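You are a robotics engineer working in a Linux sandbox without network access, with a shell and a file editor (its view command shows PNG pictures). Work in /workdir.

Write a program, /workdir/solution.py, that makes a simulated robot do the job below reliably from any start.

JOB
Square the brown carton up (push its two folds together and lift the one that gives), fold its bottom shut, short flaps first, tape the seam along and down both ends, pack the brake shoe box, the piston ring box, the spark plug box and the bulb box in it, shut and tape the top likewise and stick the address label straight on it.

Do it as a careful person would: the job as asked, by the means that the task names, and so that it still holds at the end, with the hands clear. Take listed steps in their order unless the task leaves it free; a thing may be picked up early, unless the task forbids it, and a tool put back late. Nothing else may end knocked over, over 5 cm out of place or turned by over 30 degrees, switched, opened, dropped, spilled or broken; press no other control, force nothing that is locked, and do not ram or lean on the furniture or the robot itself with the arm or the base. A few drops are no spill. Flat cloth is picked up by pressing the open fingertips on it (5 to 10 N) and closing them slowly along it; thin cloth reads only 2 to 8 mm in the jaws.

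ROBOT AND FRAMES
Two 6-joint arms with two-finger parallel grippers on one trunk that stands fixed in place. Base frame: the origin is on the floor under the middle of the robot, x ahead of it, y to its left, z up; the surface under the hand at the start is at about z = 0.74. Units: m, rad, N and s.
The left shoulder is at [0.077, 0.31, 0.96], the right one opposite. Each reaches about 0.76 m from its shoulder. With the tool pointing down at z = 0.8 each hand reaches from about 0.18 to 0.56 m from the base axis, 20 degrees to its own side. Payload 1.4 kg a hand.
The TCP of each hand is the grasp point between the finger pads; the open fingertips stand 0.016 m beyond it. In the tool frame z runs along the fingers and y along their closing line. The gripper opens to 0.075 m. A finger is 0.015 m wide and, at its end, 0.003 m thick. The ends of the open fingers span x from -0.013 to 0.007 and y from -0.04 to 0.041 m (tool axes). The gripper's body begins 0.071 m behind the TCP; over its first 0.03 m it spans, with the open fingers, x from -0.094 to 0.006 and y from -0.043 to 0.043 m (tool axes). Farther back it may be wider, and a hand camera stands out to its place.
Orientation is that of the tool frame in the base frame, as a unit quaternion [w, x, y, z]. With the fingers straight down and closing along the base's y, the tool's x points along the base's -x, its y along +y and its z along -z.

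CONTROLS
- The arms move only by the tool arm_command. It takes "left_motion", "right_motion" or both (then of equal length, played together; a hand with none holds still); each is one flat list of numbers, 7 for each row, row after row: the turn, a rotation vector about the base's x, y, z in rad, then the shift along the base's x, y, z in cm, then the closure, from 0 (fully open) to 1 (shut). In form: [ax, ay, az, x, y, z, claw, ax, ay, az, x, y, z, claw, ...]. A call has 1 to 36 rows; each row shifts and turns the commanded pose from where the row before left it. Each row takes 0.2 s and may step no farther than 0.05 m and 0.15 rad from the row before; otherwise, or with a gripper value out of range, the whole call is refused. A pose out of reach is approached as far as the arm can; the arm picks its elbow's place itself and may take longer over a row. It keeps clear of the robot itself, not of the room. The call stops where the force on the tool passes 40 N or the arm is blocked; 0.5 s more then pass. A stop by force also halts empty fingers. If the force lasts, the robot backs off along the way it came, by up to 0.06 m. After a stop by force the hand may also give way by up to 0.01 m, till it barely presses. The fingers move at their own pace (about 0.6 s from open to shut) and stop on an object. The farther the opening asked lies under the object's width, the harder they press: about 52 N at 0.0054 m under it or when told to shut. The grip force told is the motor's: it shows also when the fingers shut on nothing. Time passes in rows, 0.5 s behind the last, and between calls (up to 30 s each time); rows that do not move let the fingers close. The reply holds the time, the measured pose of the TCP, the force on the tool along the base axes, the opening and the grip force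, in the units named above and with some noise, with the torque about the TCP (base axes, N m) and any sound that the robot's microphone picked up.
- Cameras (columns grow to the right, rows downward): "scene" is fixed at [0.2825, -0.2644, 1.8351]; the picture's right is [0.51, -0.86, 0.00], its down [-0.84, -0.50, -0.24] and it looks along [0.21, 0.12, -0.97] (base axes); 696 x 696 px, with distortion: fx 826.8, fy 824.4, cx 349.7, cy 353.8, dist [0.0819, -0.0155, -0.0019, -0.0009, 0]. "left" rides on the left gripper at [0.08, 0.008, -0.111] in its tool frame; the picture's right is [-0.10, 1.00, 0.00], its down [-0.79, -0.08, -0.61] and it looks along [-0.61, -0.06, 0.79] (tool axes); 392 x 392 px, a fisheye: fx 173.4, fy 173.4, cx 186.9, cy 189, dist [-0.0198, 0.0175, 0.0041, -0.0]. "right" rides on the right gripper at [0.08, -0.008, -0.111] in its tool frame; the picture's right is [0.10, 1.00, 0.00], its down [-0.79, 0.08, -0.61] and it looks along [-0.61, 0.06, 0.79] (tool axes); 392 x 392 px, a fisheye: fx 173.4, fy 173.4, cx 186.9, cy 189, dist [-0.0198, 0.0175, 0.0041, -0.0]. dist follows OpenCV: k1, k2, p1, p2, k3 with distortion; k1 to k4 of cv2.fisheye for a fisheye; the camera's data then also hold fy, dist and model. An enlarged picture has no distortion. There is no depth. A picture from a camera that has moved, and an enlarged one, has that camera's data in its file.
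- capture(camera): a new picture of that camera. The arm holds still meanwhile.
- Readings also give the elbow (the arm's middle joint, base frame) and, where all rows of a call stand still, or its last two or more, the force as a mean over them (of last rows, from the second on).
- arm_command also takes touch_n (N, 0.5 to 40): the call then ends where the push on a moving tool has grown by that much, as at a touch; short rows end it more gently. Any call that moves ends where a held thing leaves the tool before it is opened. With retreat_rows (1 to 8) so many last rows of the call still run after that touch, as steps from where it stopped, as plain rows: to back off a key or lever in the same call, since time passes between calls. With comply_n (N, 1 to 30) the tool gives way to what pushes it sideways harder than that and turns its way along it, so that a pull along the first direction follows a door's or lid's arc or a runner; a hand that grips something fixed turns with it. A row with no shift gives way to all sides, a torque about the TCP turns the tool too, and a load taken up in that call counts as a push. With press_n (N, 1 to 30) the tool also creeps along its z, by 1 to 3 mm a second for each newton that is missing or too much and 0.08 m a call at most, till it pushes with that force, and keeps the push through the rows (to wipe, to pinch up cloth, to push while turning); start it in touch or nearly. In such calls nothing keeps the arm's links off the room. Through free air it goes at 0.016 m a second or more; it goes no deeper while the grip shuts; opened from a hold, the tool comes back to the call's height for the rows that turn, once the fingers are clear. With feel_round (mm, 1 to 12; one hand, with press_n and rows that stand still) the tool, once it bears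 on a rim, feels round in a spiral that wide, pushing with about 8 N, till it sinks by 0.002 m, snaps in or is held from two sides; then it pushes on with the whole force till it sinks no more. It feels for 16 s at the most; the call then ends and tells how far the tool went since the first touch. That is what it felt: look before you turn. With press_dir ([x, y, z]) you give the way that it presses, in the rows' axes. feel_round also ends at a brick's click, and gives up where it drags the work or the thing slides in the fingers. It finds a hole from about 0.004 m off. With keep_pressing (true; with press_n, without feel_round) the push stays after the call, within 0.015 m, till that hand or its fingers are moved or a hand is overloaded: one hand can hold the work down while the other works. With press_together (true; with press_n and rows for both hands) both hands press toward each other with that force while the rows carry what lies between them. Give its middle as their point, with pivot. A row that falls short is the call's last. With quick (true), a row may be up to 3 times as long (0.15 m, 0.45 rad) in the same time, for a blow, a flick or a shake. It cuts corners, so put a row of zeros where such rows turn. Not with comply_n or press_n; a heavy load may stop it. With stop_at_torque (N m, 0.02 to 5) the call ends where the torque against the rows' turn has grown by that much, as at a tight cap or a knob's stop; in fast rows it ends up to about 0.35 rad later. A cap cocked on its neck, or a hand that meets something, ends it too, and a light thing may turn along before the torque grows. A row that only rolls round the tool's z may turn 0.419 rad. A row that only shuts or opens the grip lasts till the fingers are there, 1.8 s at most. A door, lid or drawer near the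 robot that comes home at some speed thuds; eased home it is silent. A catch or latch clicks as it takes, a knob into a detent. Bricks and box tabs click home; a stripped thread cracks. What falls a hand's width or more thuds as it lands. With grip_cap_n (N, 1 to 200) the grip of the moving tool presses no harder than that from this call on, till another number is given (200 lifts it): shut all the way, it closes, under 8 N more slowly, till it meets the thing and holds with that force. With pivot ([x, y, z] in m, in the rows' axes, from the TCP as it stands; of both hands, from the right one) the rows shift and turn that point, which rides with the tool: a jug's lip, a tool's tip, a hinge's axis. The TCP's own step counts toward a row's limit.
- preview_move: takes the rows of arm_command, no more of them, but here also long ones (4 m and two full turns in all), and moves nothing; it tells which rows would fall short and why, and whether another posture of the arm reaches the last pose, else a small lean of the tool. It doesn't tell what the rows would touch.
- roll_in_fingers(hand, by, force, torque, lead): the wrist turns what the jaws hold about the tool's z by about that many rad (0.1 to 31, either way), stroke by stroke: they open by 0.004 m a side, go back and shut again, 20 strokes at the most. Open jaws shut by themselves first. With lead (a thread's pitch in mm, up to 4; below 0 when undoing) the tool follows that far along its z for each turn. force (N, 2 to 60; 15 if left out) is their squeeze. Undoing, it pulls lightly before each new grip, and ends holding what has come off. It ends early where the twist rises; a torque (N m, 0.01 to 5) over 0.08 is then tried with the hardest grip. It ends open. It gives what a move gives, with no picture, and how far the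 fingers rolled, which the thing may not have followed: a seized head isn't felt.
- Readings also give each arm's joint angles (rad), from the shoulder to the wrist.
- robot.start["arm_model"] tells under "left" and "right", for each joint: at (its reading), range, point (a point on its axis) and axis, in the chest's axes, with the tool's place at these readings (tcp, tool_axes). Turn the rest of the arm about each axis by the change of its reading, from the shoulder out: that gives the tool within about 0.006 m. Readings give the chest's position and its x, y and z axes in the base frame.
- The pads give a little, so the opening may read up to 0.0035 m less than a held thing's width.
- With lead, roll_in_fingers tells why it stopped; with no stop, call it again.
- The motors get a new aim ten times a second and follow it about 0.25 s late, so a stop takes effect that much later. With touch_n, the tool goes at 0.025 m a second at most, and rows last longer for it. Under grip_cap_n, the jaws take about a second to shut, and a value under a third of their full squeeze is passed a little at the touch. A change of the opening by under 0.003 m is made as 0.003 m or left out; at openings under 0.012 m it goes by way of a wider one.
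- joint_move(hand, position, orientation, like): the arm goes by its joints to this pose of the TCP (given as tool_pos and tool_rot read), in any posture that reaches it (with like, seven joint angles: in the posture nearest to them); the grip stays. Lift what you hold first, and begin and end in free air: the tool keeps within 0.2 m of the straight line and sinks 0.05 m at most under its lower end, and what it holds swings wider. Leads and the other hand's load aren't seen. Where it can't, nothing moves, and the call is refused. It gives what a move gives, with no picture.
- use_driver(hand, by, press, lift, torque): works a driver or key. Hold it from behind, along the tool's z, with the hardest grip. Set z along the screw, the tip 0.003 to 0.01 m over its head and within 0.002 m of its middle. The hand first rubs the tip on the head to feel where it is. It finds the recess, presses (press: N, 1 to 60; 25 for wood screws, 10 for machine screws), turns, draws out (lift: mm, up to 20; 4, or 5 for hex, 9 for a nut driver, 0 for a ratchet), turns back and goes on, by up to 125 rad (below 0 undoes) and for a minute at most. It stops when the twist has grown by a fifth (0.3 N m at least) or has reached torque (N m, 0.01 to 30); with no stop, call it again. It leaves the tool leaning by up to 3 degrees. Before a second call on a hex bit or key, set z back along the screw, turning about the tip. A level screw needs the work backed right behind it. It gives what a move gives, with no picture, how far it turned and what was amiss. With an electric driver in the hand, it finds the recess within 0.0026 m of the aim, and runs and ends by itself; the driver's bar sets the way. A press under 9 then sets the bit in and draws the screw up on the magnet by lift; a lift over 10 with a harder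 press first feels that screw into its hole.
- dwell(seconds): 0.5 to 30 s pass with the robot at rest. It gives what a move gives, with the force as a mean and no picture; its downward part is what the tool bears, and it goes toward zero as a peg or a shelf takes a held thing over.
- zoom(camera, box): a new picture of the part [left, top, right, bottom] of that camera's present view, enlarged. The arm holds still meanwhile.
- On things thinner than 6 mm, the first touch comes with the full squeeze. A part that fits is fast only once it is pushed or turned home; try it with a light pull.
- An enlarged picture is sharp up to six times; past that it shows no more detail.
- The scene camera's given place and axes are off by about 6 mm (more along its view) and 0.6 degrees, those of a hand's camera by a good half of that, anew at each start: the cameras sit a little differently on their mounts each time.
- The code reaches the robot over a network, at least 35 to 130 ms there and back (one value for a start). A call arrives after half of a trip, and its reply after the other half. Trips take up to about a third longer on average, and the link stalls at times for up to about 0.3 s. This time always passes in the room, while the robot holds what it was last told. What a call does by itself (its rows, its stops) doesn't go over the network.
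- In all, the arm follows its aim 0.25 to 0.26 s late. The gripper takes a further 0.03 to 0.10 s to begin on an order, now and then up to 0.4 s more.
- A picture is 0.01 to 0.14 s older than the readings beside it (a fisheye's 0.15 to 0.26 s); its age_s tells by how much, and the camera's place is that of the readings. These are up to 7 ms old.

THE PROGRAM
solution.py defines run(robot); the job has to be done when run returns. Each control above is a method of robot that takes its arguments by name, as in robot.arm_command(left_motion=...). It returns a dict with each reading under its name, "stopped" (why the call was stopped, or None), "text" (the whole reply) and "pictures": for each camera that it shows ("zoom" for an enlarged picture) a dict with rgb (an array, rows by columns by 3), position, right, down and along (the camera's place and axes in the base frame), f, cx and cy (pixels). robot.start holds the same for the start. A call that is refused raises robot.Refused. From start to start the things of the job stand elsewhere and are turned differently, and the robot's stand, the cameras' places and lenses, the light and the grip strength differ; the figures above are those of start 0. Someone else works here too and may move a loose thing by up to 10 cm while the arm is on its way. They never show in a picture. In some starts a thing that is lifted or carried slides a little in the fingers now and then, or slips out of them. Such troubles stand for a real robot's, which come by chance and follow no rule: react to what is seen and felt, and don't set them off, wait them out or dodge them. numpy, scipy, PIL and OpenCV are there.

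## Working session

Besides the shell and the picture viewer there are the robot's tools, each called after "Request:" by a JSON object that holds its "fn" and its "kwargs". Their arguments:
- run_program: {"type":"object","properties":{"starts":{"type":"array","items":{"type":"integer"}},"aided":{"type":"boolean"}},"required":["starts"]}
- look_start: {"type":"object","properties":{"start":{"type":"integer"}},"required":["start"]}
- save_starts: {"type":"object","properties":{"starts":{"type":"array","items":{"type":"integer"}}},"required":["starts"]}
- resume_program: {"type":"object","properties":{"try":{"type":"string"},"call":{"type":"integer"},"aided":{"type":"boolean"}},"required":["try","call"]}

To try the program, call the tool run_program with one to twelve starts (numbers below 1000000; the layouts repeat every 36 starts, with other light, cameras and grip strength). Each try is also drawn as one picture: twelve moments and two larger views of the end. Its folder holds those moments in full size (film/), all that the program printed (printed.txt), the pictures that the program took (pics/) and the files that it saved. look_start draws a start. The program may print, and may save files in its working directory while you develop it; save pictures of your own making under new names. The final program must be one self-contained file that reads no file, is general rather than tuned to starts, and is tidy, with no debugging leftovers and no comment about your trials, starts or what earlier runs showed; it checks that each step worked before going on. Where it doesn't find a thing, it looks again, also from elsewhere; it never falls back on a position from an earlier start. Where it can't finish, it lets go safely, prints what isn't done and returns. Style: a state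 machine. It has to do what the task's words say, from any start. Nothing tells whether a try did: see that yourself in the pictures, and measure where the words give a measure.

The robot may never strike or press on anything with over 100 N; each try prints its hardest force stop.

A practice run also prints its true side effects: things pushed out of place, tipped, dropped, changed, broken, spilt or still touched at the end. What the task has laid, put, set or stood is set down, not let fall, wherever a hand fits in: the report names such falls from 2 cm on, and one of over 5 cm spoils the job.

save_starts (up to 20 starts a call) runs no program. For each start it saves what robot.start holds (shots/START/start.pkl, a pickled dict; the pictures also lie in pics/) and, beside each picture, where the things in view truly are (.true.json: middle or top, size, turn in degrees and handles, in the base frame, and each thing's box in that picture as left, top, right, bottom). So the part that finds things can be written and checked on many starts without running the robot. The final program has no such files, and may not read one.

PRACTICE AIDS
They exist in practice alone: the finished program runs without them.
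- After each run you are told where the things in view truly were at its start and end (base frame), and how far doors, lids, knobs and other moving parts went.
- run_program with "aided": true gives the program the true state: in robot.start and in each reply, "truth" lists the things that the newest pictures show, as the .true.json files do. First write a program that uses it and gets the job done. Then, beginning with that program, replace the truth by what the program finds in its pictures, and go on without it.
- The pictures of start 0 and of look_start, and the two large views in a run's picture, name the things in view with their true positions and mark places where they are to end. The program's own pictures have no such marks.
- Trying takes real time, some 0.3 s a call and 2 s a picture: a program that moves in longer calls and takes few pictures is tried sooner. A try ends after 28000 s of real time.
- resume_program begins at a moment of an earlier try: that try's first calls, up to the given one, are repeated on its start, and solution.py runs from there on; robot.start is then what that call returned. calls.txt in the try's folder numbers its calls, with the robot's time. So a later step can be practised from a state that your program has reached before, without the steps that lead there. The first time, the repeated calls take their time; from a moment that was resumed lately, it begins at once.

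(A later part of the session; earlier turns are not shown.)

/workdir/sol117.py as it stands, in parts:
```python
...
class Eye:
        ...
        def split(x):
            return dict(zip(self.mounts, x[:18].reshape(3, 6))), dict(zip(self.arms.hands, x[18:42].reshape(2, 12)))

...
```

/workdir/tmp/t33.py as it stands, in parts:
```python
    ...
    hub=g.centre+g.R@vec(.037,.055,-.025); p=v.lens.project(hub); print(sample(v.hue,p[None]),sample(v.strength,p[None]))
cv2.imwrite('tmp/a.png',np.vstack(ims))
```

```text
truly, at the start (base frame, m): brown carton middle [0.448, -0.204, 0.742], turned -80.0 degrees; brake shoe box middle [0.417, 0.102, 0.758], turned 77.0 degrees; brown carton inside top [0.404, -0.211, 0.828], turned -80.0 degrees; piston ring box middle [0.387, 0.263, 0.75], turned 73.0 degrees; spark plug box middle [0.638, -0.033, 0.752], turned 66.0 degrees; bulb box middle [0.52, 0.013, 0.759], turned 71.0 degrees; address label middle [0.645, 0.179, 0.815], turned -100.0 degrees; brown carton left bottom flap middle [0.354, -0.184, 0.749], turned to 0.0 degrees (shut 90.0, open 0.0); brown carton front bottom flap middle [0.356, -0.219, 0.742], turned to 0.0 degrees (shut 90.0, open 0.0); brown carton left wall middle [0.442, -0.169, 0.749], turned to 2.0 degrees (shut 90.0, open 0.0); brown carton back bottom flap middle [0.384, -0.387, 0.752], turned to 0.0 degrees (shut 90.0, open 0.0); brown carton left top flap middle [0.531, -0.154, 0.749], turned to 0.0 degrees (shut 90.0, open 0.0); brown carton front top flap middle [0.541, -0.188, 0.742], turned to 0.0 degrees (shut 90.0, open 0.0); brown carton back wall middle [0.477, -0.371, 0.752], turned to 178.0 degrees (shut 90.0, open 0.0); brown carton back top flap middle [0.569, -0.356,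 0.752], turned to 0.0 degrees (shut 90.0, open 0.0)
truly, at the end (base frame, m): brown carton middle [0.494, -0.051, 0.792], turned -70.0 degrees; bulb box middle [0.377, -0.084, 0.785], turned 109.0 degrees; address label middle [0.378, -0.095, 0.845], turned -160.0 degrees; brown carton right top flap middle [0.439, -0.158, 0.839], turned to 89.7 degrees (shut 90.0, open 0.0); brown carton right wall middle [0.455, -0.198, 0.792], turned to 88.2 degrees (shut 90.0, open 0.0)
truly, parts that move: brown carton left bottom flap turns from 90 (shut) to 0 (open) degrees: 0 at the start, 0 to 129.5 on the way, 89.7 at the end; brown carton front bottom flap turns from 90 (shut) to 0 (open) degrees: 0 at the start, -2.7 to 90.3 on the way, 90 at the end; brown carton left wall turns from 90 (shut) to 0 (open) degrees: 2 at the start, 2 to 135 on the way, 88.2 at the end; brown carton back bottom flap turns from 90 (shut) to 0 (open) degrees: 0 at the start, -7.8 to 90.3 on the way, 90 at the end; brown carton left top flap turns from 90 (shut) to 0 (open) degrees: 0 at the start, 0 to 108.5 on the way, 89.7 at the end; brown carton front top flap turns from 90 (shut) to 0 (open) degrees: 0 at the start, -3.6 to 90.3 on the way, 89.9 at the end; brown carton back wall turns from 90 (shut) to 0 (open) degrees: 178 at the start, 45 to 178 on the way, 91.8 at the end; brown carton back top flap turns from 90 (shut) to 0 (open) degrees: 0 at the start, -8.6 to 90.3 on the way, 89.9 at the end
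long_flaps: a move was cut short: stopped in row 4 (left hand): the arm was blocked (hand on something outside); the commanded pose is now the m
long_flaps: a move was cut short: stopped in row 3 (left hand): the arm was blocked (hand on something outside); the commanded pose is now the m

start 136: the program ran to its end; ended at 1678 s after 774 calls; force stops 0; side effects: none; picture: runs/117_start136/film.png
truly, at the start (base frame, m): brown carton middle [0.421, -0.234, 0.742], turned -100.0 degrees; brake shoe box middle [0.313, 0.111, 0.758], turned -41.0 degrees; brown carton inside top [0.378, -0.226, 0.828], turned -100.0 degrees; piston ring box middle [0.474, 0.205, 0.75], turned -22.0 degrees; spark plug box middle [0.439, 0.051, 0.752], turned 135.0 degrees; bulb box middle [0.318, -0.005, 0.759], turned 4.0 degrees; address label middle [0.648, 0.093, 0.815], turned -99.0 degrees; brown carton left bottom flap middle [0.339, -0.183, 0.749], turned to 0.0 degrees (shut 90.0, open 0.0); brown carton front bottom flap middle [0.329, -0.217, 0.742], turned to 0.0 degrees (shut 90.0, open 0.0); brown carton left wall middle [0.428, -0.199, 0.749], turned to 2.0 degrees (shut 90.0, open 0.0); brown carton back bottom flap middle [0.298, -0.384, 0.752], turned to 0.0 degrees (shut 90.0, open 0.0); brown carton left top flap middle [0.516, -0.216, 0.749], turned to 0.0 degrees (shut 90.0, open 0.0); brown carton front top flap middle [0.514, -0.251, 0.742], turned to 0.0 degrees (shut 90.0, open 0.0); brown carton back wall middle [0.391, -0.401, 0.752], turned to 178.0 degrees (shut 90.0, open 0.0); brown carton back top flap middle [0.483, -0.418, 0.752], turned to 0.0 degrees (shut 90.0, open 0.0)
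truly, at the end (base frame, m): brown carton middle [0.467, -0.06, 0.792], turned -71.0 degrees; bulb box middle [0.353, -0.096, 0.784], turned 106.0 degrees; address label middle [0.345, -0.106, 0.845], turned -161.0 degrees; red tape gun middle [0.457, -0.605, 0.769], turned 3.0 degrees
truly, parts that move: brown carton left bottom flap turns from 90 (shut) to 0 (open) degrees: 0 at the start, 0 to 121.9 on the way, 89.7 at the end; brown carton front bottom flap turns from 90 (shut) to 0 (open) degrees: 0 at the start, -1.5 to 90.3 on the way, 90 at the end; brown carton left wall turns from 90 (shut) to 0 (open) degrees: 2 at the start, 2 to 135 on the way, 89.4 at the end; brown carton back bottom flap turns from 90 (shut) to 0 (open) degrees: 0 at the start, -7.4 to 90.3 on the way, 90 at the end; brown carton left top flap turns from 90 (shut) to 0 (open) degrees: 0 at the start, 0 to 110.2 on the way, 89.9 at the end; brown carton front top flap turns from 90 (shut) to 0 (open) degrees: 0 at the start, -2.7 to 90.3 on the way, 90.2 at the end; brown carton back wall turns from 90 (shut) to 0 (open) degrees: 178 at the start, 45 to 178 on the way, 90.6 at the end; brown carton back top flap turns from 90 (shut) to 0 (open) degrees: 0 at the start, -8.2 to 90.3 on the way, 90.1 at the end

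start 137: the program ran to its end; ended at 5109 s after 2733 calls; force stops 0; side effects: none; picture: runs/117_start137/film.png
truly, at the start (base frame, m): brown carton middle [0.5, -0.265, 0.742], turned -90.0 degrees; brake shoe box middle [0.384, 0.052, 0.758], turned -123.0 degrees; brown carton inside top [0.455, -0.265, 0.828], turned -90.0 degrees; piston ring box middle [0.663, -0.069, 0.75], turned -164.0 degrees; spark plug box middle [0.472, -0.094, 0.752], turned -179.0 degrees; bulb box middle [0.546, 0.122, 0.759], turned 17.0 degrees; address label middle [0.685, 0.05, 0.815], turned -90.0 degrees; brown carton left bottom flap middle [0.41, -0.23, 0.749], turned to 0.0 degrees (shut 90.0, open 0.0); brown carton front bottom flap middle [0.406, -0.265, 0.742], turned to 0.0 degrees (shut 90.0, open 0.0); brown carton back bottom flap middle [0.406, -0.435, 0.752], turned to 0.0 degrees (shut 90.0, open 0.0); brown carton left wall middle [0.5, -0.23, 0.749], turned to 2.0 degrees (shut 90.0, open 0.0); brown carton back wall middle [0.5, -0.435, 0.752], turned to 178.0 degrees (shut 90.0, open 0.0); brown carton left top flap middle [0.59, -0.23, 0.749], turned to 0.0 degrees (shut 90.0, open 0.0); brown carton front top flap middle [0.594, -0.265, 0.742], turned to 0.0 degrees (shut 90.0, open 0.0); brown carton back top flap middle [0.594, -0.435, 0.752], turned to 0.0 degrees (shut 90.0, open 0.0)
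truly, at the end (base frame, m): brown carton middle [0.488, -0.037, 0.792], turned -70.0 degrees; bulb box middle [0.37, -0.137, 0.785], turned 112.0 degrees; address label middle [0.373, -0.089, 0.845], turned -160.0 degrees; brown carton right top flap middle [0.434, -0.144, 0.839], turned to 89.9 degrees (shut 90.0, open 0.0); brown carton right wall middle [0.45, -0.184, 0.792], turned to 88.3 degrees (shut 90.0, open 0.0)
truly, parts that move: brown carton left bottom flap turns from 90 (shut) to 0 (open) degrees: 0 at the start, 0 to 129.3 on the way, 89.7 at the end; brown carton front bottom flap turns from 90 (shut) to 0 (open) degrees: 0 at the start, -3.3 to 90.3 on the way, 90 at the end; brown carton back bottom flap turns from 90 (shut) to 0 (open) degrees: 0 at the start, -7.1 to 90.3 on the way, 90 at the end; brown carton left wall turns from 90 (shut) to 0 (open) degrees: 2 at the start, 2 to 135 on the way, 88.3 at the end; brown carton back wall turns from 90 (shut) to 0 (open) degrees: 178 at the start, 45 to 178 on the way, 91.7 at the end; brown carton left top flap turns from 90 (shut) to 0 (open) degrees: 0 at the start, 0 to 103.9 on the way, 89.9 at the end; brown carton front top flap turns from 90 (shut) to 0 (open) degrees: 0 at the start, -2.1 to 90.3 on the way, 90.2 at the end; brown carton back top flap turns from 90 (shut) to 0 (open) degrees: 0 at the start, -8.4 to 90.3 on the way, 90 at the end
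clear: the items cannot be put in order
clear: the items cannot be put in order
clear: the items cannot be put in order
clear: the items cannot be put in order
clear: the items cannot be put in order
clear: the items cannot be put in order
clear: the piston ring box is not in the right hand
square: the carton does not open

start 138: the program ran to its end; ended at 3287 s after 1445 calls; force stops 0; side effects: none; picture: runs/117_start138/film.png
truly, at the start (base frame, m): brown carton middle [0.356, -0.175, 0.742], turned -90.0 degrees; brake shoe box middle [0.348, 0.115, 0.758], turned -28.0 degrees; brown carton inside top [0.311, -0.175, 0.828], turned -90.0 degrees; piston ring box middle [0.462, 0.242, 0.75], turned 135.0 degrees; spark plug box middle [0.394, 0.001, 0.752], turned -131.0 degrees; bulb box middle [0.5, 0.029, 0.759], turned 31.0 degrees; address label middle [0.605, 0.187, 0.815], turned -73.0 degrees; brown carton left bottom flap middle [0.266, -0.14, 0.749], turned to 0.0 degrees (shut 90.0, open 0.0); brown carton front bottom flap middle [0.262, -0.176, 0.742], turned to 0.0 degrees (shut 90.0, open 0.0); brown carton left wall middle [0.356, -0.14, 0.749], turned to 2.0 degrees (shut 90.0, open 0.0); brown carton left top flap middle [0.446, -0.139, 0.749], turned to 0.0 degrees (shut 90.0, open 0.0); brown carton back bottom flap middle [0.263, -0.345, 0.752], turned to 0.0 degrees (shut 90.0, open 0.0); brown carton front top flap middle [0.45, -0.174, 0.742], turned to 0.0 degrees (shut 90.0, open 0.0); brown carton back wall middle [0.357, -0.345, 0.752], turned to 178.0 degrees (shut 90.0, open 0.0); brown carton back top flap middle [0.451, -0.344, 0.752], turned to 0.0 degrees (shut 90.0, open 0.0)
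truly, at the end (base frame, m): brown carton middle [0.455, -0.041, 0.792], turned -69.0 degrees; bulb box middle [0.345, -0.088, 0.783], turned 113.0 degrees; address label middle [0.338, -0.098, 0.845], turned -159.0 degrees; red tape gun middle [0.507, -0.547, 0.769], turned 3.0 degrees; brown carton right wall middle [0.418, -0.187, 0.792], turned to 89.0 degrees (shut 90.0, open 0.0); brown carton right top flap middle [0.402, -0.147, 0.839], turned to 89.9 degrees (shut 90.0, open 0.0); brown carton back wall middle [0.294, -0.106, 0.792], turned to 91.0 degrees (shut 90.0, open 0.0)
truly, parts that move: brown carton left bottom flap turns from 90 (shut) to 0 (open) degrees: 0 at the start, 0 to 124.9 on the way, 89.7 at the end; brown carton front bottom flap turns from 90 (shut) to 0 (open) degrees: 0 at the start, -3 to 90.3 on the way, 90 at the end; brown carton left wall turns from 90 (shut) to 0 (open) degrees: 2 at the start, 2 to 135 on the way, 89 at the end; brown carton left top flap turns from 90 (shut) to 0 (open) degrees: 0 at the start, 0 to 110.8 on the way, 89.9 at the end; brown carton back bottom flap turns from 90 (shut) to 0 (open) degrees: 0 at the start, -8.2 to 90.3 on the way, 90 at the end; brown carton front top flap turns from 90 (shut) to 0 (open) degrees: 0 at the start, -3.8 to 90.3 on the way, 90.2 at the end; brown carton back wall turns from 90 (shut) to 0 (open) degrees: 178 at the start, 45 to 178 on the way, 91 at the end; brown carton back top flap turns from 90 (shut) to 0 (open) degrees: 0 at the start, -8.6 to 90.3 on the way, 90.1 at the end
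tape: a move was cut short: stopped in row 14 (right hand): the held thing left the tool; the commanded pose is now the measured one
tape: the tape gun cannot be taken for taping
tape: the tape gun cannot be taken for taping
tape: the tape gun cannot be taken for taping
tape: the tape gun cannot be taken for taping
tape: the tape gun cannot be taken for taping
tape: the tape gun cannot be taken for taping
tape: the tape gun cannot be taken for taping
tape: the tape gun cannot be taken for taping
tape: a move was cut short: stopped in row 2 (right hand): the held thing left the tool; the commanded pose is now the measured one

start 139: the program ran to its end; ended at 479 s after 236 calls; force stops 0; side effects: none; picture: runs/117_start139/film.png
truly, at the start (base frame, m): brown carton middle [0.352, -0.136, 0.742], turned -74.0 degrees; brake shoe box middle [0.267, 0.079, 0.758], turned -87.0 degrees; brown carton inside top [0.309, -0.149, 0.828], turned -74.0 degrees; piston ring box middle [0.328, 0.231, 0.75], turned -93.0 degrees; spark plug box middle [0.387, 0.061, 0.752], turned -164.0 degrees; bulb box middle [0.43, 0.201, 0.759], turned 108.0 degrees; address label middle [0.615, 0.24, 0.815], turned -88.0 degrees; brown carton left bottom flap middle [0.256, -0.127, 0.749], turned to 0.0 degrees (shut 90.0, open 0.0); brown carton front bottom flap middle [0.262, -0.162, 0.742], turned to 0.0 degrees (shut 90.0, open 0.0); brown carton left wall middle [0.342, -0.102, 0.749], turned to 2.0 degrees (shut 90.0, open 0.0); brown carton left top flap middle [0.429, -0.078, 0.749], turned to 0.0 degrees (shut 90.0, open 0.0); brown carton front top flap middle [0.442, -0.11, 0.742], turned to 0.0 degrees (shut 90.0, open 0.0); brown carton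 back bottom flap middle [0.309, -0.325, 0.752], turned to 0.0 degrees (shut 90.0, open 0.0); brown carton back wall middle [0.399, -0.3, 0.752], turned to 178.0 degrees (shut 90.0, open 0.0); brown carton back top flap middle [0.489, -0.274, 0.752], turned to 0.0 degrees (shut 90.0, open 0.0); label feeder middle [0.641, 0.24, 0.777], turned -88.0 degrees
truly, at the end (base frame, m): brown carton middle [0.347, -0.151, 0.742], turned -78.0 degrees; brake shoe box middle [0.414, 0.384, 0.758], turned 14.0 degrees; brown carton inside top [0.303, -0.16, 0.828], turned -78.0 degrees; piston ring box middle [0.328, 0.231, 0.75], turned -93.0 degrees; spark plug box middle [0.438, 0.292, 0.752], turned 180.0 degrees; bulb box middle [0.43, 0.201, 0.759], turned 108.0 degrees; address label middle [0.615, 0.24, 0.815], turned -88.0 degrees; brown carton back bottom flap middle [0.291, -0.337, 0.751], turned to 0.3 degrees (shut 90.0, open 0.0); brown carton back wall middle [0.383, -0.317, 0.752], turned to 178.0 degrees (shut 90.0, open 0.0); red tape gun middle [0.5, -0.481, 0.769], turned -4.0 degrees; brown carton back top flap middle [0.474, -0.297, 0.752], turned to 0.0 degrees (shut 90.0, open 0.0); brown carton front bottom flap middle [0.255, -0.17, 0.742], turned to 0.1 degrees (shut 90.0, open 0.0)
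truly, parts that move: brown carton left bottom flap turns from 90 (shut) to 0 (open) degrees: 0 at the start, 0 to 0.3 on the way, 0.2 at the end; brown carton front bottom flap turns from 90 (shut) to 0 (open) degrees: 0 at the start, 0 to 0.1 on the way, 0.1 at the end; brown carton left wall turns from 90 (shut) to 0 (open) degrees: 2 at the start, 2 to 2 on the way, 2 at the end; brown carton left top flap turns from 90 (shut) to 0 (open) degrees: 0 at the start, 0 to 0 on the way, 0 at the end; brown carton front top flap turns from 90 (shut) to 0 (open) degrees: 0 at the start, 0 to 0 on the way, 0 at the end; brown carton back bottom flap turns from 90 (shut) to 0 (open) degrees: 0 at the start, 0 to 0.3 on the way, 0.3 at the end; brown carton back wall turns from 90 (shut) to 0 (open) degrees: 178 at the start, 178 to 178 on the way, 178 at the end; brown carton back top flap turns from 90 (shut) to 0 (open) degrees: 0 at the start, 0 to 0 on the way, 0 at the end
square: the right hand does not get to its aim
square: the right hand does not get to its aim
square: the right hand does not get to its aim
square: the right hand does not get to its aim
square: the right hand does not get to its aim
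square: the right hand does not get to its aim
square: the right hand does not get to its aim
square: the right hand does not get to its aim
Not done: the step "square" and those after it.

start 140: the program ran to its end; ended at 1744 s after 825 calls; force stops 0; side effects: none; picture: runs/117_start140/film.png
truly, at the start (base frame, m): brown carton middle [0.417, -0.263, 0.742], turned -85.0 degrees; brake shoe box middle [0.292, 0.103, 0.758], turned 126.0 degrees; brown carton inside top [0.372, -0.267, 0.828], turned -85.0 degrees; piston ring box middle [0.428, 0.148, 0.75], turned -107.0 degrees; spark plug box middle [0.344, -0.057, 0.752], turned -152.0 degrees; bulb box middle [0.453, -0.008, 0.759], turned 84.0 degrees; address label middle [0.599, 0.129, 0.815], turned -56.0 degrees; brown carton left bottom flap middle [0.324, -0.235, 0.749], turned to 0.0 degrees (shut 90.0, open 0.0); brown carton front bottom flap middle [0.323, -0.271, 0.742], turned to 0.0 degrees (shut 90.0, open 0.0); brown carton left wall middle [0.414, -0.228, 0.749], turned to 2.0 degrees (shut 90.0, open 0.0); brown carton left top flap middle [0.503, -0.221, 0.749], turned to 0.0 degrees (shut 90.0, open 0.0); brown carton front top flap middle [0.51, -0.255, 0.742], turned to 0.0 degrees (shut 90.0, open 0.0); brown carton back bottom flap middle [0.337, -0.44, 0.752], turned to 0.0 degrees (shut 90.0, open 0.0); brown carton back wall middle [0.431, -0.432, 0.752], turned to 178.0 degrees (shut 90.0, open 0.0); brown carton back top flap middle [0.524, -0.425, 0.752], turned to 0.0 degrees (shut 90.0, open 0.0)
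truly, at the end (base frame, m): brown carton middle [0.474, -0.167, 0.792], turned -83.0 degrees; bulb box middle [0.366, -0.182, 0.784], turned -89.0 degrees; address label middle [0.345, -0.188, 0.845], turned -175.0 degrees; brown carton right top flap middle [0.395, -0.258, 0.839], turned to 89.9 degrees (shut 90.0, open 0.0); brown carton right wall middle [0.401, -0.301, 0.792], turned to 88.0 degrees (shut 90.0, open 0.0); brown carton back top flap middle [0.345, -0.187, 0.843], turned to 90.0 degrees (shut 90.0, open 0.0); brown carton back wall middle [0.302, -0.192, 0.792], turned to 92.0 degrees (shut 90.0, open 0.0); brown carton front top flap middle [0.431, -0.172, 0.843], turned to 90.2 degrees (shut 90.0, open 0.0); red tape gun middle [0.512, -0.66, 0.769], turned 22.0 degrees
truly, parts that move: brown carton left bottom flap turns from 90 (shut) to 0 (open) degrees: 0 at the start, 0 to 127.8 on the way, 89.7 at the end; brown carton front bottom flap turns from 90 (shut) to 0 (open) degrees: 0 at the start, -0.1 to 90.3 on the way, 90 at the end; brown carton left wall turns from 90 (shut) to 0 (open) degrees: 2 at the start, 2 to 135 on the way, 88 at the end; brown carton left top flap turns from 90 (shut) to 0 (open) degrees: 0 at the start, 0 to 103.5 on the way, 89.9 at the end; brown carton front top flap turns from 90 (shut) to 0 (open) degrees: 0 at the start, -1.6 to 90.3 on the way, 90.2 at the end; brown carton back bottom flap turns from 90 (shut) to 0 (open) degrees: 0 at the start, -7.4 to 90.3 on the way, 90 at the end; brown carton back wall turns from 90 (shut) to 0 (open) degrees: 178 at the start, 45 to 178 on the way, 92 at the end; brown carton back top flap turns from 90 (shut) to 0 (open) degrees: 0 at the start, -8.2 to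 90.3 on the way, 90 at the end
clear: a move was cut short: stopped in row 5 (left hand): the held thing left the tool; the commanded pose is now the measured one
tape: a move was cut short: stopped in row 1 (right hand): the held thing left the tool; the commanded pose is now the measured one

start 141: the program ran to its end; ended at 603 s after 361 calls; force stops 0; side effects: spares brake shoes on the floor; spares brake shoes was dropped, not set down; brake shoe box was let fall 71 cm into its place; picture: runs/117_start141/film.png
truly, at the start (base frame, m): brown carton middle [0.441, -0.274, 0.742], turned -88.0 degrees; brake shoe box middle [0.285, 0.03, 0.758], turned -151.0 degrees; brown carton inside top [0.396, -0.276, 0.828], turned -88.0 degrees; piston ring box middle [0.425, 0.07, 0.75], turned -151.0 degrees; spark plug box middle [0.356, -0.09, 0.752], turned 120.0 degrees; bulb box middle [0.567, -0.072, 0.759], turned -130.0 degrees; address label middle [0.546, 0.078, 0.815], turned -98.0 degrees; brown carton front bottom flap middle [0.347, -0.278, 0.742], turned to 0.0 degrees (shut 90.0, open 0.0); brown carton left bottom flap middle [0.349, -0.243, 0.749], turned to 0.0 degrees (shut 90.0, open 0.0); brown carton back bottom flap middle [0.354, -0.448, 0.752], turned to 0.0 degrees (shut 90.0, open 0.0); brown carton left wall middle [0.439, -0.239, 0.749], turned to 2.0 degrees (shut 90.0, open 0.0); brown carton back wall middle [0.448, -0.444, 0.752], turned to 178.0 degrees (shut 90.0, open 0.0); brown carton front top flap middle [0.534, -0.27, 0.742], turned to 0.0 degrees (shut 90.0, open 0.0); brown carton left top flap middle [0.529, -0.235, 0.749], turned to 0.0 degrees (shut 90.0, open 0.0); brown carton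 back top flap middle [0.542, -0.44, 0.752], turned to 0.0 degrees (shut 90.0, open 0.0); red tape gun middle [0.439, -0.646, 0.769], turned 31.0 degrees
truly, at the end (base frame, m): brown carton middle [0.441, -0.274, 0.742], turned -88.0 degrees; brown carton inside top [0.396, -0.276, 0.828], turned -88.0 degrees; piston ring box middle [0.425, 0.07, 0.75], turned -151.0 degrees; spark plug box middle [0.356, -0.09, 0.752], turned 120.0 degrees; bulb box middle [0.567, -0.072, 0.759], turned -130.0 degrees; address label middle [0.546, 0.078, 0.815], turned -98.0 degrees; brown carton back bottom flap middle [0.354, -0.448, 0.752], turned to 0.0 degrees (shut 90.0, open 0.0); brown carton right bottom flap middle [0.36, -0.483, 0.745], turned to -0.0 degrees (shut 90.0, open 0.0); brown carton back wall middle [0.448, -0.444, 0.752], turned to 178.0 degrees (shut 90.0, open 0.0); red tape gun middle [0.439, -0.646, 0.769], turned 31.0 degrees; brown carton front bottom flap middle [0.347, -0.278, 0.742], turned to 0.0 degrees (shut 90.0, open 0.0); brown carton left bottom flap middle [0.349, -0.243, 0.749], turned to 0.0 degrees (shut 90.0, open 0.0); brown carton back top flap middle [0.542, -0.44, 0.752], turned to 0.0 degrees (shut 90.0, open 0.0); brown carton left wall middle [0.439, -0.239, 0.749], turned to 2.0 degrees (shut 90.0, open 0.0)
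truly, parts that move: brown carton front bottom flap turns from 90 (shut) to 0 (open) degrees: 0 at the start, 0 to 0 on the way, 0 at the end; brown carton left bottom flap turns from 90 (shut) to 0 (open) degrees: 0 at the start, 0 to 0 on the way, 0 at the end; brown carton back bottom flap turns from 90 (shut) to 0 (open) degrees: 0 at the start, 0 to 0 on the way, 0 at the end; brown carton left wall turns from 90 (shut) to 0 (open) degrees: 2 at the start, 2 to 2 on the way, 2 at the end; brown carton back wall turns from 90 (shut) to 0 (open) degrees: 178 at the start, 178 to 178 on the way, 178 at the end; brown carton front top flap turns from 90 (shut) to 0 (open) degrees: 0 at the start, 0 to 0 on the way, 0 at the end; brown carton left top flap turns from 90 (shut) to 0 (open) degrees: 0 at the start, 0 to 0 on the way, 0 at the end; brown carton back top flap turns from 90 (shut) to 0 (open) degrees: 0 at the start, 0 to 0 on the way, 0 at the end
clear: the brake shoe box is nowhere to be seen
clear: the brake shoe box is nowhere to be seen
clear: the brake shoe box is nowhere to be seen
clear: the brake shoe box is nowhere to be seen
clear: the brake shoe box is nowhere to be seen
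clear: the brake shoe box is nowhere to be seen
clear: the brake shoe box is nowhere to be seen
clear: the brake shoe box is nowhere to be seen
Not done: the step "clear" and those after it.

start 142: the program ran to its end; ended at 1862 s after 877 calls; force stops 3, the hardest at 40 N; side effects: none; picture: runs/117_start142/film.png
truly, at the start (base frame, m): brown carton middle [0.35, -0.115, 0.742], turned -90.0 degrees; brake shoe box middle [0.277, 0.219, 0.758], turned -142.0 degrees; brown carton inside top [0.305, -0.115, 0.828], turned -90.0 degrees; piston ring box middle [0.553, 0.034, 0.75], turned 18.0 degrees; spark plug box middle [0.44, 0.207, 0.752], turned 94.0 degrees; bulb box middle [0.401, 0.093, 0.759], turned -59.0 degrees; address label middle [0.535, 0.2, 0.815], turned -90.0 degrees; brown carton left wall middle [0.35, -0.08, 0.749], turned to 2.0 degrees (shut 90.0, open 0.0); brown carton left bottom flap middle [0.26, -0.08, 0.749], turned to 0.0 degrees (shut 90.0, open 0.0); brown carton front bottom flap middle [0.256, -0.115, 0.742], turned to 0.0 degrees (shut 90.0, open 0.0); brown carton left top flap middle [0.44, -0.08, 0.749], turned to 0.0 degrees (shut 90.0, open 0.0); brown carton front top flap middle [0.444, -0.115, 0.742], turned to 0.0 degrees (shut 90.0, open 0.0); brown carton back wall middle [0.35, -0.285, 0.752], turned to 178.0 degrees (shut 90.0, open 0.0); brown carton back bottom flap middle [0.256, -0.285, 0.752], turned to 0.0 degrees (shut 90.0, open 0.0); brown carton back top flap middle [0.444, -0.285, 0.752], turned to 0.0 degrees (shut 90.0, open 0.0); label feeder middle [0.561, 0.2, 0.777], turned -90.0 degrees
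truly, at the end (base frame, m): brown carton middle [0.463, -0.051, 0.792], turned -75.0 degrees; bulb box middle [0.346, -0.081, 0.784], turned 103.0 degrees; address label middle [0.34, -0.095, 0.845], turned -167.0 degrees; red tape gun middle [0.384, -0.549, 0.769], turned 11.0 degrees; brown carton right wall middle [0.413, -0.195, 0.792], turned to 87.8 degrees (shut 90.0, open 0.0); brown carton right top flap middle [0.4, -0.153, 0.839], turned to 89.9 degrees (shut 90.0, open 0.0)
truly, parts that move: brown carton left wall turns from 90 (shut) to 0 (open) degrees: 2 at the start, 2 to 135 on the way, 87.8 at the end; brown carton left bottom flap turns from 90 (shut) to 0 (open) degrees: 0 at the start, 0 to 128.4 on the way, 89.7 at the end; brown carton front bottom flap turns from 90 (shut) to 0 (open) degrees: 0 at the start, -0.7 to 90.3 on the way, 90 at the end; brown carton left top flap turns from 90 (shut) to 0 (open) degrees: 0 at the start, 0 to 106.9 on the way, 89.9 at the end; brown carton front top flap turns from 90 (shut) to 0 (open) degrees: 0 at the start, -1.7 to 90.3 on the way, 90.2 at the end; brown carton back wall turns from 90 (shut) to 0 (open) degrees: 178 at the start, 45 to 178 on the way, 92.2 at the end; brown carton back bottom flap turns from 90 (shut) to 0 (open) degrees: 0 at the start, -7.9 to 90.3 on the way, 90 at the end; brown carton back top flap turns from 90 (shut) to 0 (open) degrees: 0 at the start, -8 to 90.3 on the way, 90.1 at the end
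tape: a move was cut short: stopped in row 28 (right hand): the held thing left the tool; the commanded pose is now the measured one
tape: a move was cut short: stopped in row 16 (right hand): the force on the tool passed its limit at 40 N (the readings are from after th
tape: a move was cut short: stopped in row 1 (right hand): the force on the tool passed its limit at 40 N (the readings are from after the
pack: a move was cut short: stopped in row 2 (left hand): the force on the tool passed its limit at 40 N (the readings are from after the 
tape: a move was cut short: stopped in row 8 (right hand): the held thing left the tool; the commanded pose is now the measured one

start 143: the program ran to its end; ended at 1724 s after 809 calls; force stops 0; side effects: none; picture: runs/117_start143/film.png
truly, at the start (base frame, m): brown carton middle [0.4, -0.265, 0.742], turned -90.0 degrees; brake shoe box middle [0.331, 0.094, 0.758], turned 9.0 degrees; brown carton inside top [0.355, -0.265, 0.828], turned -90.0 degrees; piston ring box middle [0.456, 0.057, 0.75], turned 41.0 degrees; spark plug box middle [0.532, -0.069, 0.752], turned 142.0 degrees; bulb box middle [0.627, -0.078, 0.759], turned 169.0 degrees; address label middle [0.585, 0.05, 0.815], turned -90.0 degrees; brown carton front bottom flap middle [0.306, -0.265, 0.742], turned to 0.0 degrees (shut 90.0, open 0.0); brown carton left bottom flap middle [0.31, -0.23, 0.749], turned to 0.0 degrees (shut 90.0, open 0.0); brown carton left wall middle [0.4, -0.23, 0.749], turned to 2.0 degrees (shut 90.0, open 0.0); brown carton back bottom flap middle [0.306, -0.435, 0.752], turned to 0.0 degrees (shut 90.0, open 0.0); brown carton back wall middle [0.4, -0.435, 0.752], turned to 178.0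 degrees (shut 90.0, open 0.0); brown carton left top flap middle [0.49, -0.23, 0.749], turned to 0.0 degrees (shut 90.0, open 0.0); brown carton front top flap middle [0.494, -0.265, 0.742], turned to 0.0 degrees (shut 90.0, open 0.0); brown carton back top flap middle [0.494, -0.435, 0.752], turned to 0.0 degrees (shut 90.0, open 0.0)
truly, at the end (base frame, m): brown carton middle [0.459, -0.174, 0.792], turned -84.0 degrees; bulb box middle [0.336, -0.184, 0.784], turned 98.0 degrees; address label middle [0.333, -0.194, 0.845], turned -174.0 degrees; brown carton right top flap middle [0.38, -0.264, 0.839], turned to 89.9 degrees (shut 90.0, open 0.0); brown carton right wall middle [0.386, -0.307, 0.792], turned to 88.3 degrees (shut 90.0, open 0.0); brown carton back top flap middle [0.33, -0.193, 0.843], turned to 90.1 degrees (shut 90.0, open 0.0); brown carton back wall middle [0.287, -0.197, 0.792], turned to 91.7 degrees (shut 90.0, open 0.0); red tape gun middle [0.423, -0.7, 0.769], turned 10.0 degrees; brown carton front top flap middle [0.416, -0.179, 0.843], turned to 90.2 degrees (shut 90.0, open 0.0)
truly, parts that move: brown carton front bottom flap turns from 90 (shut) to 0 (open) degrees: 0 at the start, -2.7 to 90.3 on the way, 90 at the end; brown carton left bottom flap turns from 90 (shut) to 0 (open) degrees: 0 at the start, 0 to 129.2 on the way, 89.7 at the end; brown carton left wall turns from 90 (shut) to 0 (open) degrees: 2 at the start, 2 to 135 on the way, 88.3 at the end; brown carton back bottom flap turns from 90 (shut) to 0 (open) degrees: 0 at the start, -7.6 to 90.3 on the way, 90 at the end; brown carton back wall turns from 90 (shut) to 0 (open) degrees: 178 at the start, 45 to 178 on the way, 91.7 at the end; brown carton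 left top flap turns from 90 (shut) to 0 (open) degrees: 0 at the start, 0 to 106.3 on the way, 89.9 at the end; brown carton front top flap turns from 90 (shut) to 0 (open) degrees: 0 at the start, -1.7 to 90.3 on the way, 90.2 at the end; brown carton back top flap turns from 90 (shut) to 0 (open) degrees: 0 at the start, -8.8 to 90.3 on the way, 90.1 at the end
```

```bash
cd /workdir; ls runs/117_start132 runs/117_start132/film | head -40; ls runs/117_start141/pics | wc -l; head -c 1500 runs/117_start141/calls.txt; cat lg.py; cat lk.py
```

```text
runs/117_start132:
calls.txt
film
film.png
pics
printed.txt
solution.py

runs/117_start132/film:
00_0s.png
01_68s.png
02_177s.png
03_325s.png
04_641s.png
05_883s.png
06_1033s.png
07_1416s.png
08_1675s.png
09_1863s.png
10_1999s.png
11_2171s.png
200
1 4.8 s arm_command
2 7.8 s arm_command
3 7.9 s capture
4 16.3 s arm_command
5 17.6 s dwell
6 17.7 s capture
7 20.7 s arm_command
8 22.1 s dwell
9 22.1 s capture
10 25.1 s arm_command
11 26.5 s dwell
12 26.5 s capture
13 28.3 s arm_command
14 29.7 s dwell
15 29.7 s capture
16 33.9 s arm_command
17 35.2 s dwell
18 35.3 s capture
19 38.3 s arm_command
20 39.7 s dwell
21 39.7 s capture
22 41.7 s arm_command
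23 43.1 s dwell
24 43.1 s capture
25 47.0 s arm_command
26 48.4 s dwell
27 48.4 s capture
28 53.0 s arm_command
29 54.4 s dwell
30 54.4 s capture
31 62.3 s arm_command
32 63.6 s arm_command
33 66.5 s arm_command
34 67.9 s dwell
35 68.0 s capture
36 72.2 s arm_command
37 73.7 s dwell
38 73.8 s capture
39 75.6 s arm_command
40 76.9 s dwell
41 77.0 s capture
42 80.1 s arm_command
43 81.4 s dwell
44 81.5 s capture
45 85.7 s arm_command
46 87.0 s dwell
47 87.1 s capture
48 88.9 s arm_command
49 90.2 s dwell
50 90.3 s capture
51 92.3 s arm_command
52 93.7 s dwell
53 93.7 s capture
54 100.5 s arm_command
55 101.8 s dwell
56 101.9 s capture
57 103.7 s arm_command
58 105.1 s dwell
59 105.1 s capture
60 111.9 s arm_command
61 112.0 s capture
62 131.5 s capture
63 137.9 s arm_command
64 139.2 s dwell
65 139.3 s capture
66 144.7 s arm_command
67 147.4 s capture
68 153.4 s arm_command
69 154.7 s dwell
70 154.8 s capture
71 160.4 s arm_command
72 165.9 s arm_command
73 167.3 s dwell
74 167.4 s capture
75 172.8 s arm_command
76 183.2 s arm_command
77 185.2 s arm_command
78 186.2 s dwell
79 """lg.py RUN START first last [hands] [thing]"""
import sys; sys.path.insert(0,'/workdir/tmp')
from off import *
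run,st,a,b=sys.argv[1],int(sys.argv[2]),int(sys.argv[3]),int(sys.argv[4]); hs=sys.argv[5] if len(sys.argv)>5 else 'lr'; done=set()
for l in logs(run,st):
    if not a<=l['n']<=b or l['n'] in done: continue
    done.add(l['n']); out=[]
    for i,name in enumerate(('left','right')):
        if name[0] not in hs: continue
        h=Hand(name); h.offsets,h.base,h.stance=l['flaws'][i]; h.q=l['q'][i]; aim=l['h'][i][4]
        out.append('%s%s e%s p%s%s'%(name[0],mm(h.point(aim.at)),mm(h.point(aim.at)-aim.point),np.round(aim.push).astype(int) if norm(aim.push) else '',' F%s w%.0f'%(np.round(l['F'][i]).astype(int),1000*l['w'][i]) if 'F' in l else ''))
    class B: T=l['T']; seen=l['seen']; job=type('J',(),{'strokes':l['job']['strokes']})
    if len(sys.argv)>6: t=[t for n,t in B.T.items() if sys.argv[6] in n][0]; x='%s %.0f t%s'%(mm(t['centre']),t['yaw'],t.get('tilt'))
    else: x=cs(B) if 'left wall' in B.T else ''
    print(('#%d '%l['n']+' '.join(out)+' '+x).replace('  ',' ').replace('  ',' ').replace('[ ','['))
"""lk.py SIZE COLS RUN:START:n,n,n ... : montage of recorded looks with the fitted carton"""
import sys; sys.path.insert(0,'/workdir/tmp')
from off import *
ims=[]
for arg in sys.argv[3:]:
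    run,st,ns=arg.split(':'); d='/workdir/runs/%s_start%s'%(run,st); ns=[int(n) for n in ns.split(',')]
    fits={f['n']:f for f in records(d+'/fits.pkl')} if os.path.exists(d+'/fits.pkl') else {}
    rs=list(records(d+'/looks.pkl'))
    for n in ns:
        r=min(rs,key=lambda r:abs(r['n']-n)); e,v=restore(int(st),r); f=fits.get(r['n'])
        im=draw(v,f['found'].blocks() if f and f['found'] else [],k=1 if v.shape[0]>500 else 2); cv2.putText(im,'%s #%d'%(st,r['n']),(10,30),0,1,(255,255,255),2); ims.append(im)
sheet(ims,int(sys.argv[2]),int(sys.argv[1]))
```

View /workdir/runs/117_start141/film.png

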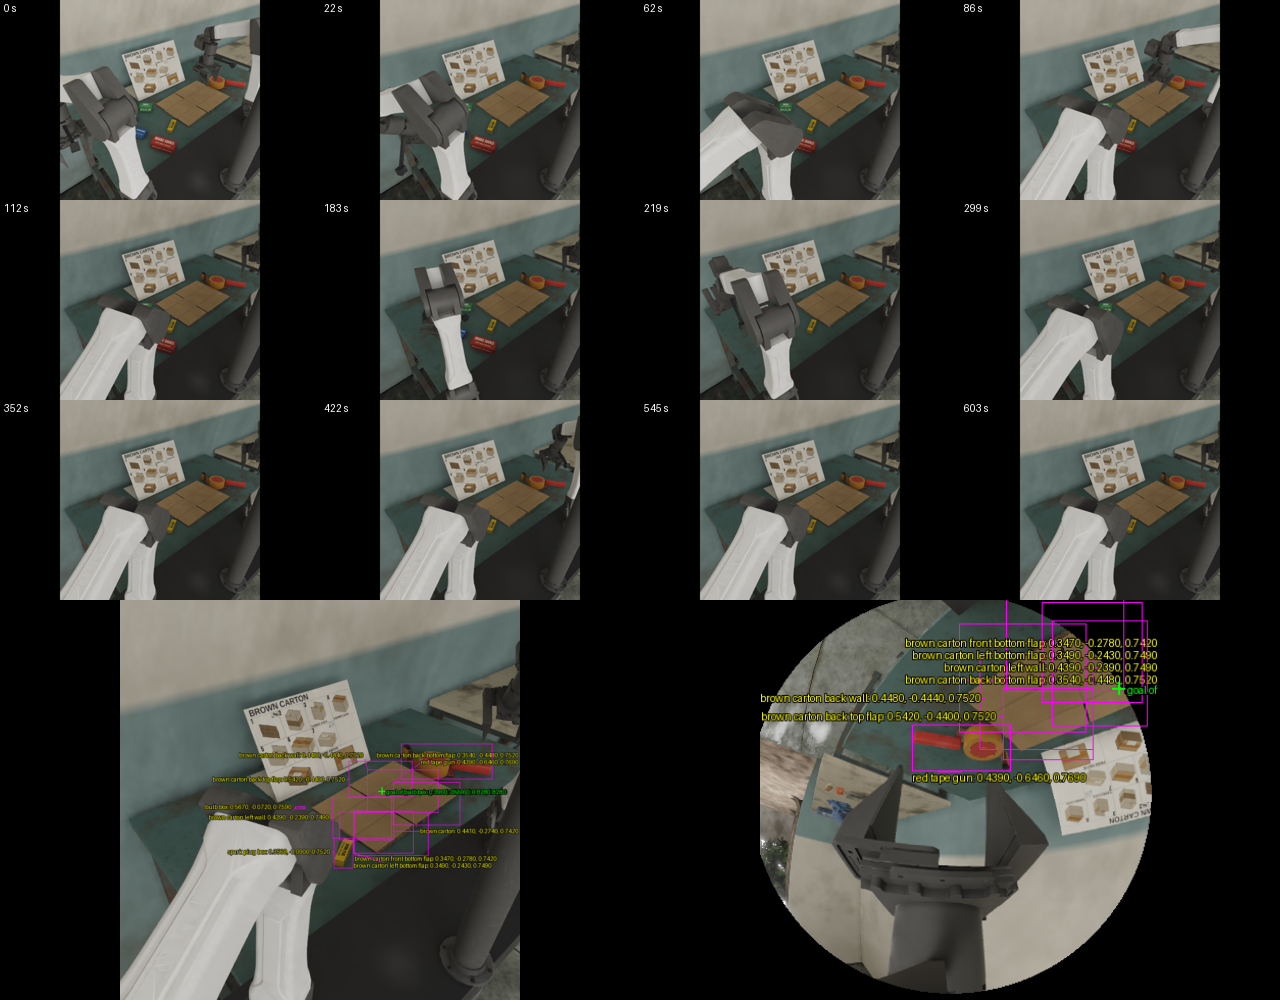

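```bash
cd /workdir && sed -n 60,130p runs/117_start141/calls.txt | tr '\n' ';' | sed 's/ s / /g; s/arm_command/A/g; s/capture/C/g; s/dwell/D/g'; echo; ls runs/117_start141/pics | grep png | sed -n 20,45p | tr '\n' ' '; cat > mo.py <<'P'
"""mo.py SIZE COLS files..."""
import sys,cv2,numpy as np
s,c=int(sys.argv[1]),int(sys.argv[2]); ims=[]
for f in sys.argv[3:]:
    im=cv2.resize(cv2.imread(f),(s,s),interpolation=cv2.INTER_AREA); cv2.putText(im,f.split('start')[-1].replace('/pics/',' ').replace('/film/',' ')[:-4],(4,16),0,0.5,(255,255,0),1); ims.append(im)
while len(ims)%c: ims.append(0*ims[0])
cv2.imwrite('tmp/a.png',np.vstack([np.hstack(ims[i:i+c]) for i in range(0,len(ims),c)]))
P
python3 mo.py 380 4 $(ls runs/117_start141/pics/*.png | sed -n 23,34p); cat runs/117_start141/pics/$(ls runs/117_start141/pics | grep json | sed -n 26p)
```

```text
60 111.9 A;61 112.0 C;62 131.5 C;63 137.9 A;64 139.2 D;65 139.3 C;66 144.7 A;67 147.4 C;68 153.4 A;69 154.7 D;70 154.8 C;71 160.4 A;72 165.9 A;73 167.3 D;74 167.4 C;75 172.8 A;76 183.2 A;77 185.2 A;78 186.2 D;79 187.6 D;80 187.7 C;81 189.5 A;82 190.6 D;83 192.9 A;84 194.3 A;85 196.7 A;86 198.0 A;87 199.8 A;88 201.3 A;89 202.5 A;90 207.3 A;91 207.3 C;92 212.4 A;93 213.8 D;94 213.9 C;95 215.8 A;96 217.1 D;97 217.2 C;98 219.1 A;99 220.4 D;100 220.4 C;101 226.2 A;102 228.0 A;103 229.4 D;104 229.4 C;105 231.3 A;106 232.7 D;107 232.7 C;108 234.8 A;109 236.2 D;110 236.2 C;111 239.6 A;112 240.9 D;113 240.9 C;114 245.3 A;115 246.4 A;116 248.2 A;117 249.0 joint_move;118 250.1 A;119 251.9 A;120 252.7 joint_move;121 253.9 A;122 255.1 A;123 255.2 zoom;124 255.5 C;125 260.9 A;126 262.2 D;127 262.4 C;128 264.3 A;129 265.6 D;130 265.7 C;
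067_right.png 071_right.png 074_right.png 077_scene.png 078_scene.png 082_left.png 084_scene.png 087_left.png 092_left.png 100_left.png 113_scene.png 116_left.png 119_left.png 123_left.png 127_right.png 131_right.png 134_right.png 137_right.png 148_zoom.png 149_scene.png 152_left.png 155_left.png 158_left.png 163_right.png 166_right.png 170_right.png {"position": [-0.1684, 0.4376, 1.4882], "right": [-0.6478, -0.7618, 0.0], "down": [-0.4727, 0.402, -0.7842], "along": [0.5974, -0.508, -0.6205], "f": 657.6, "cx": 349.7, "cy": 353.8, "fy": 655.7, "dist": [0.0819, -0.0155, -0.0019, -0.0009, 0], "model": "radial", "age_s": 0.093}
```

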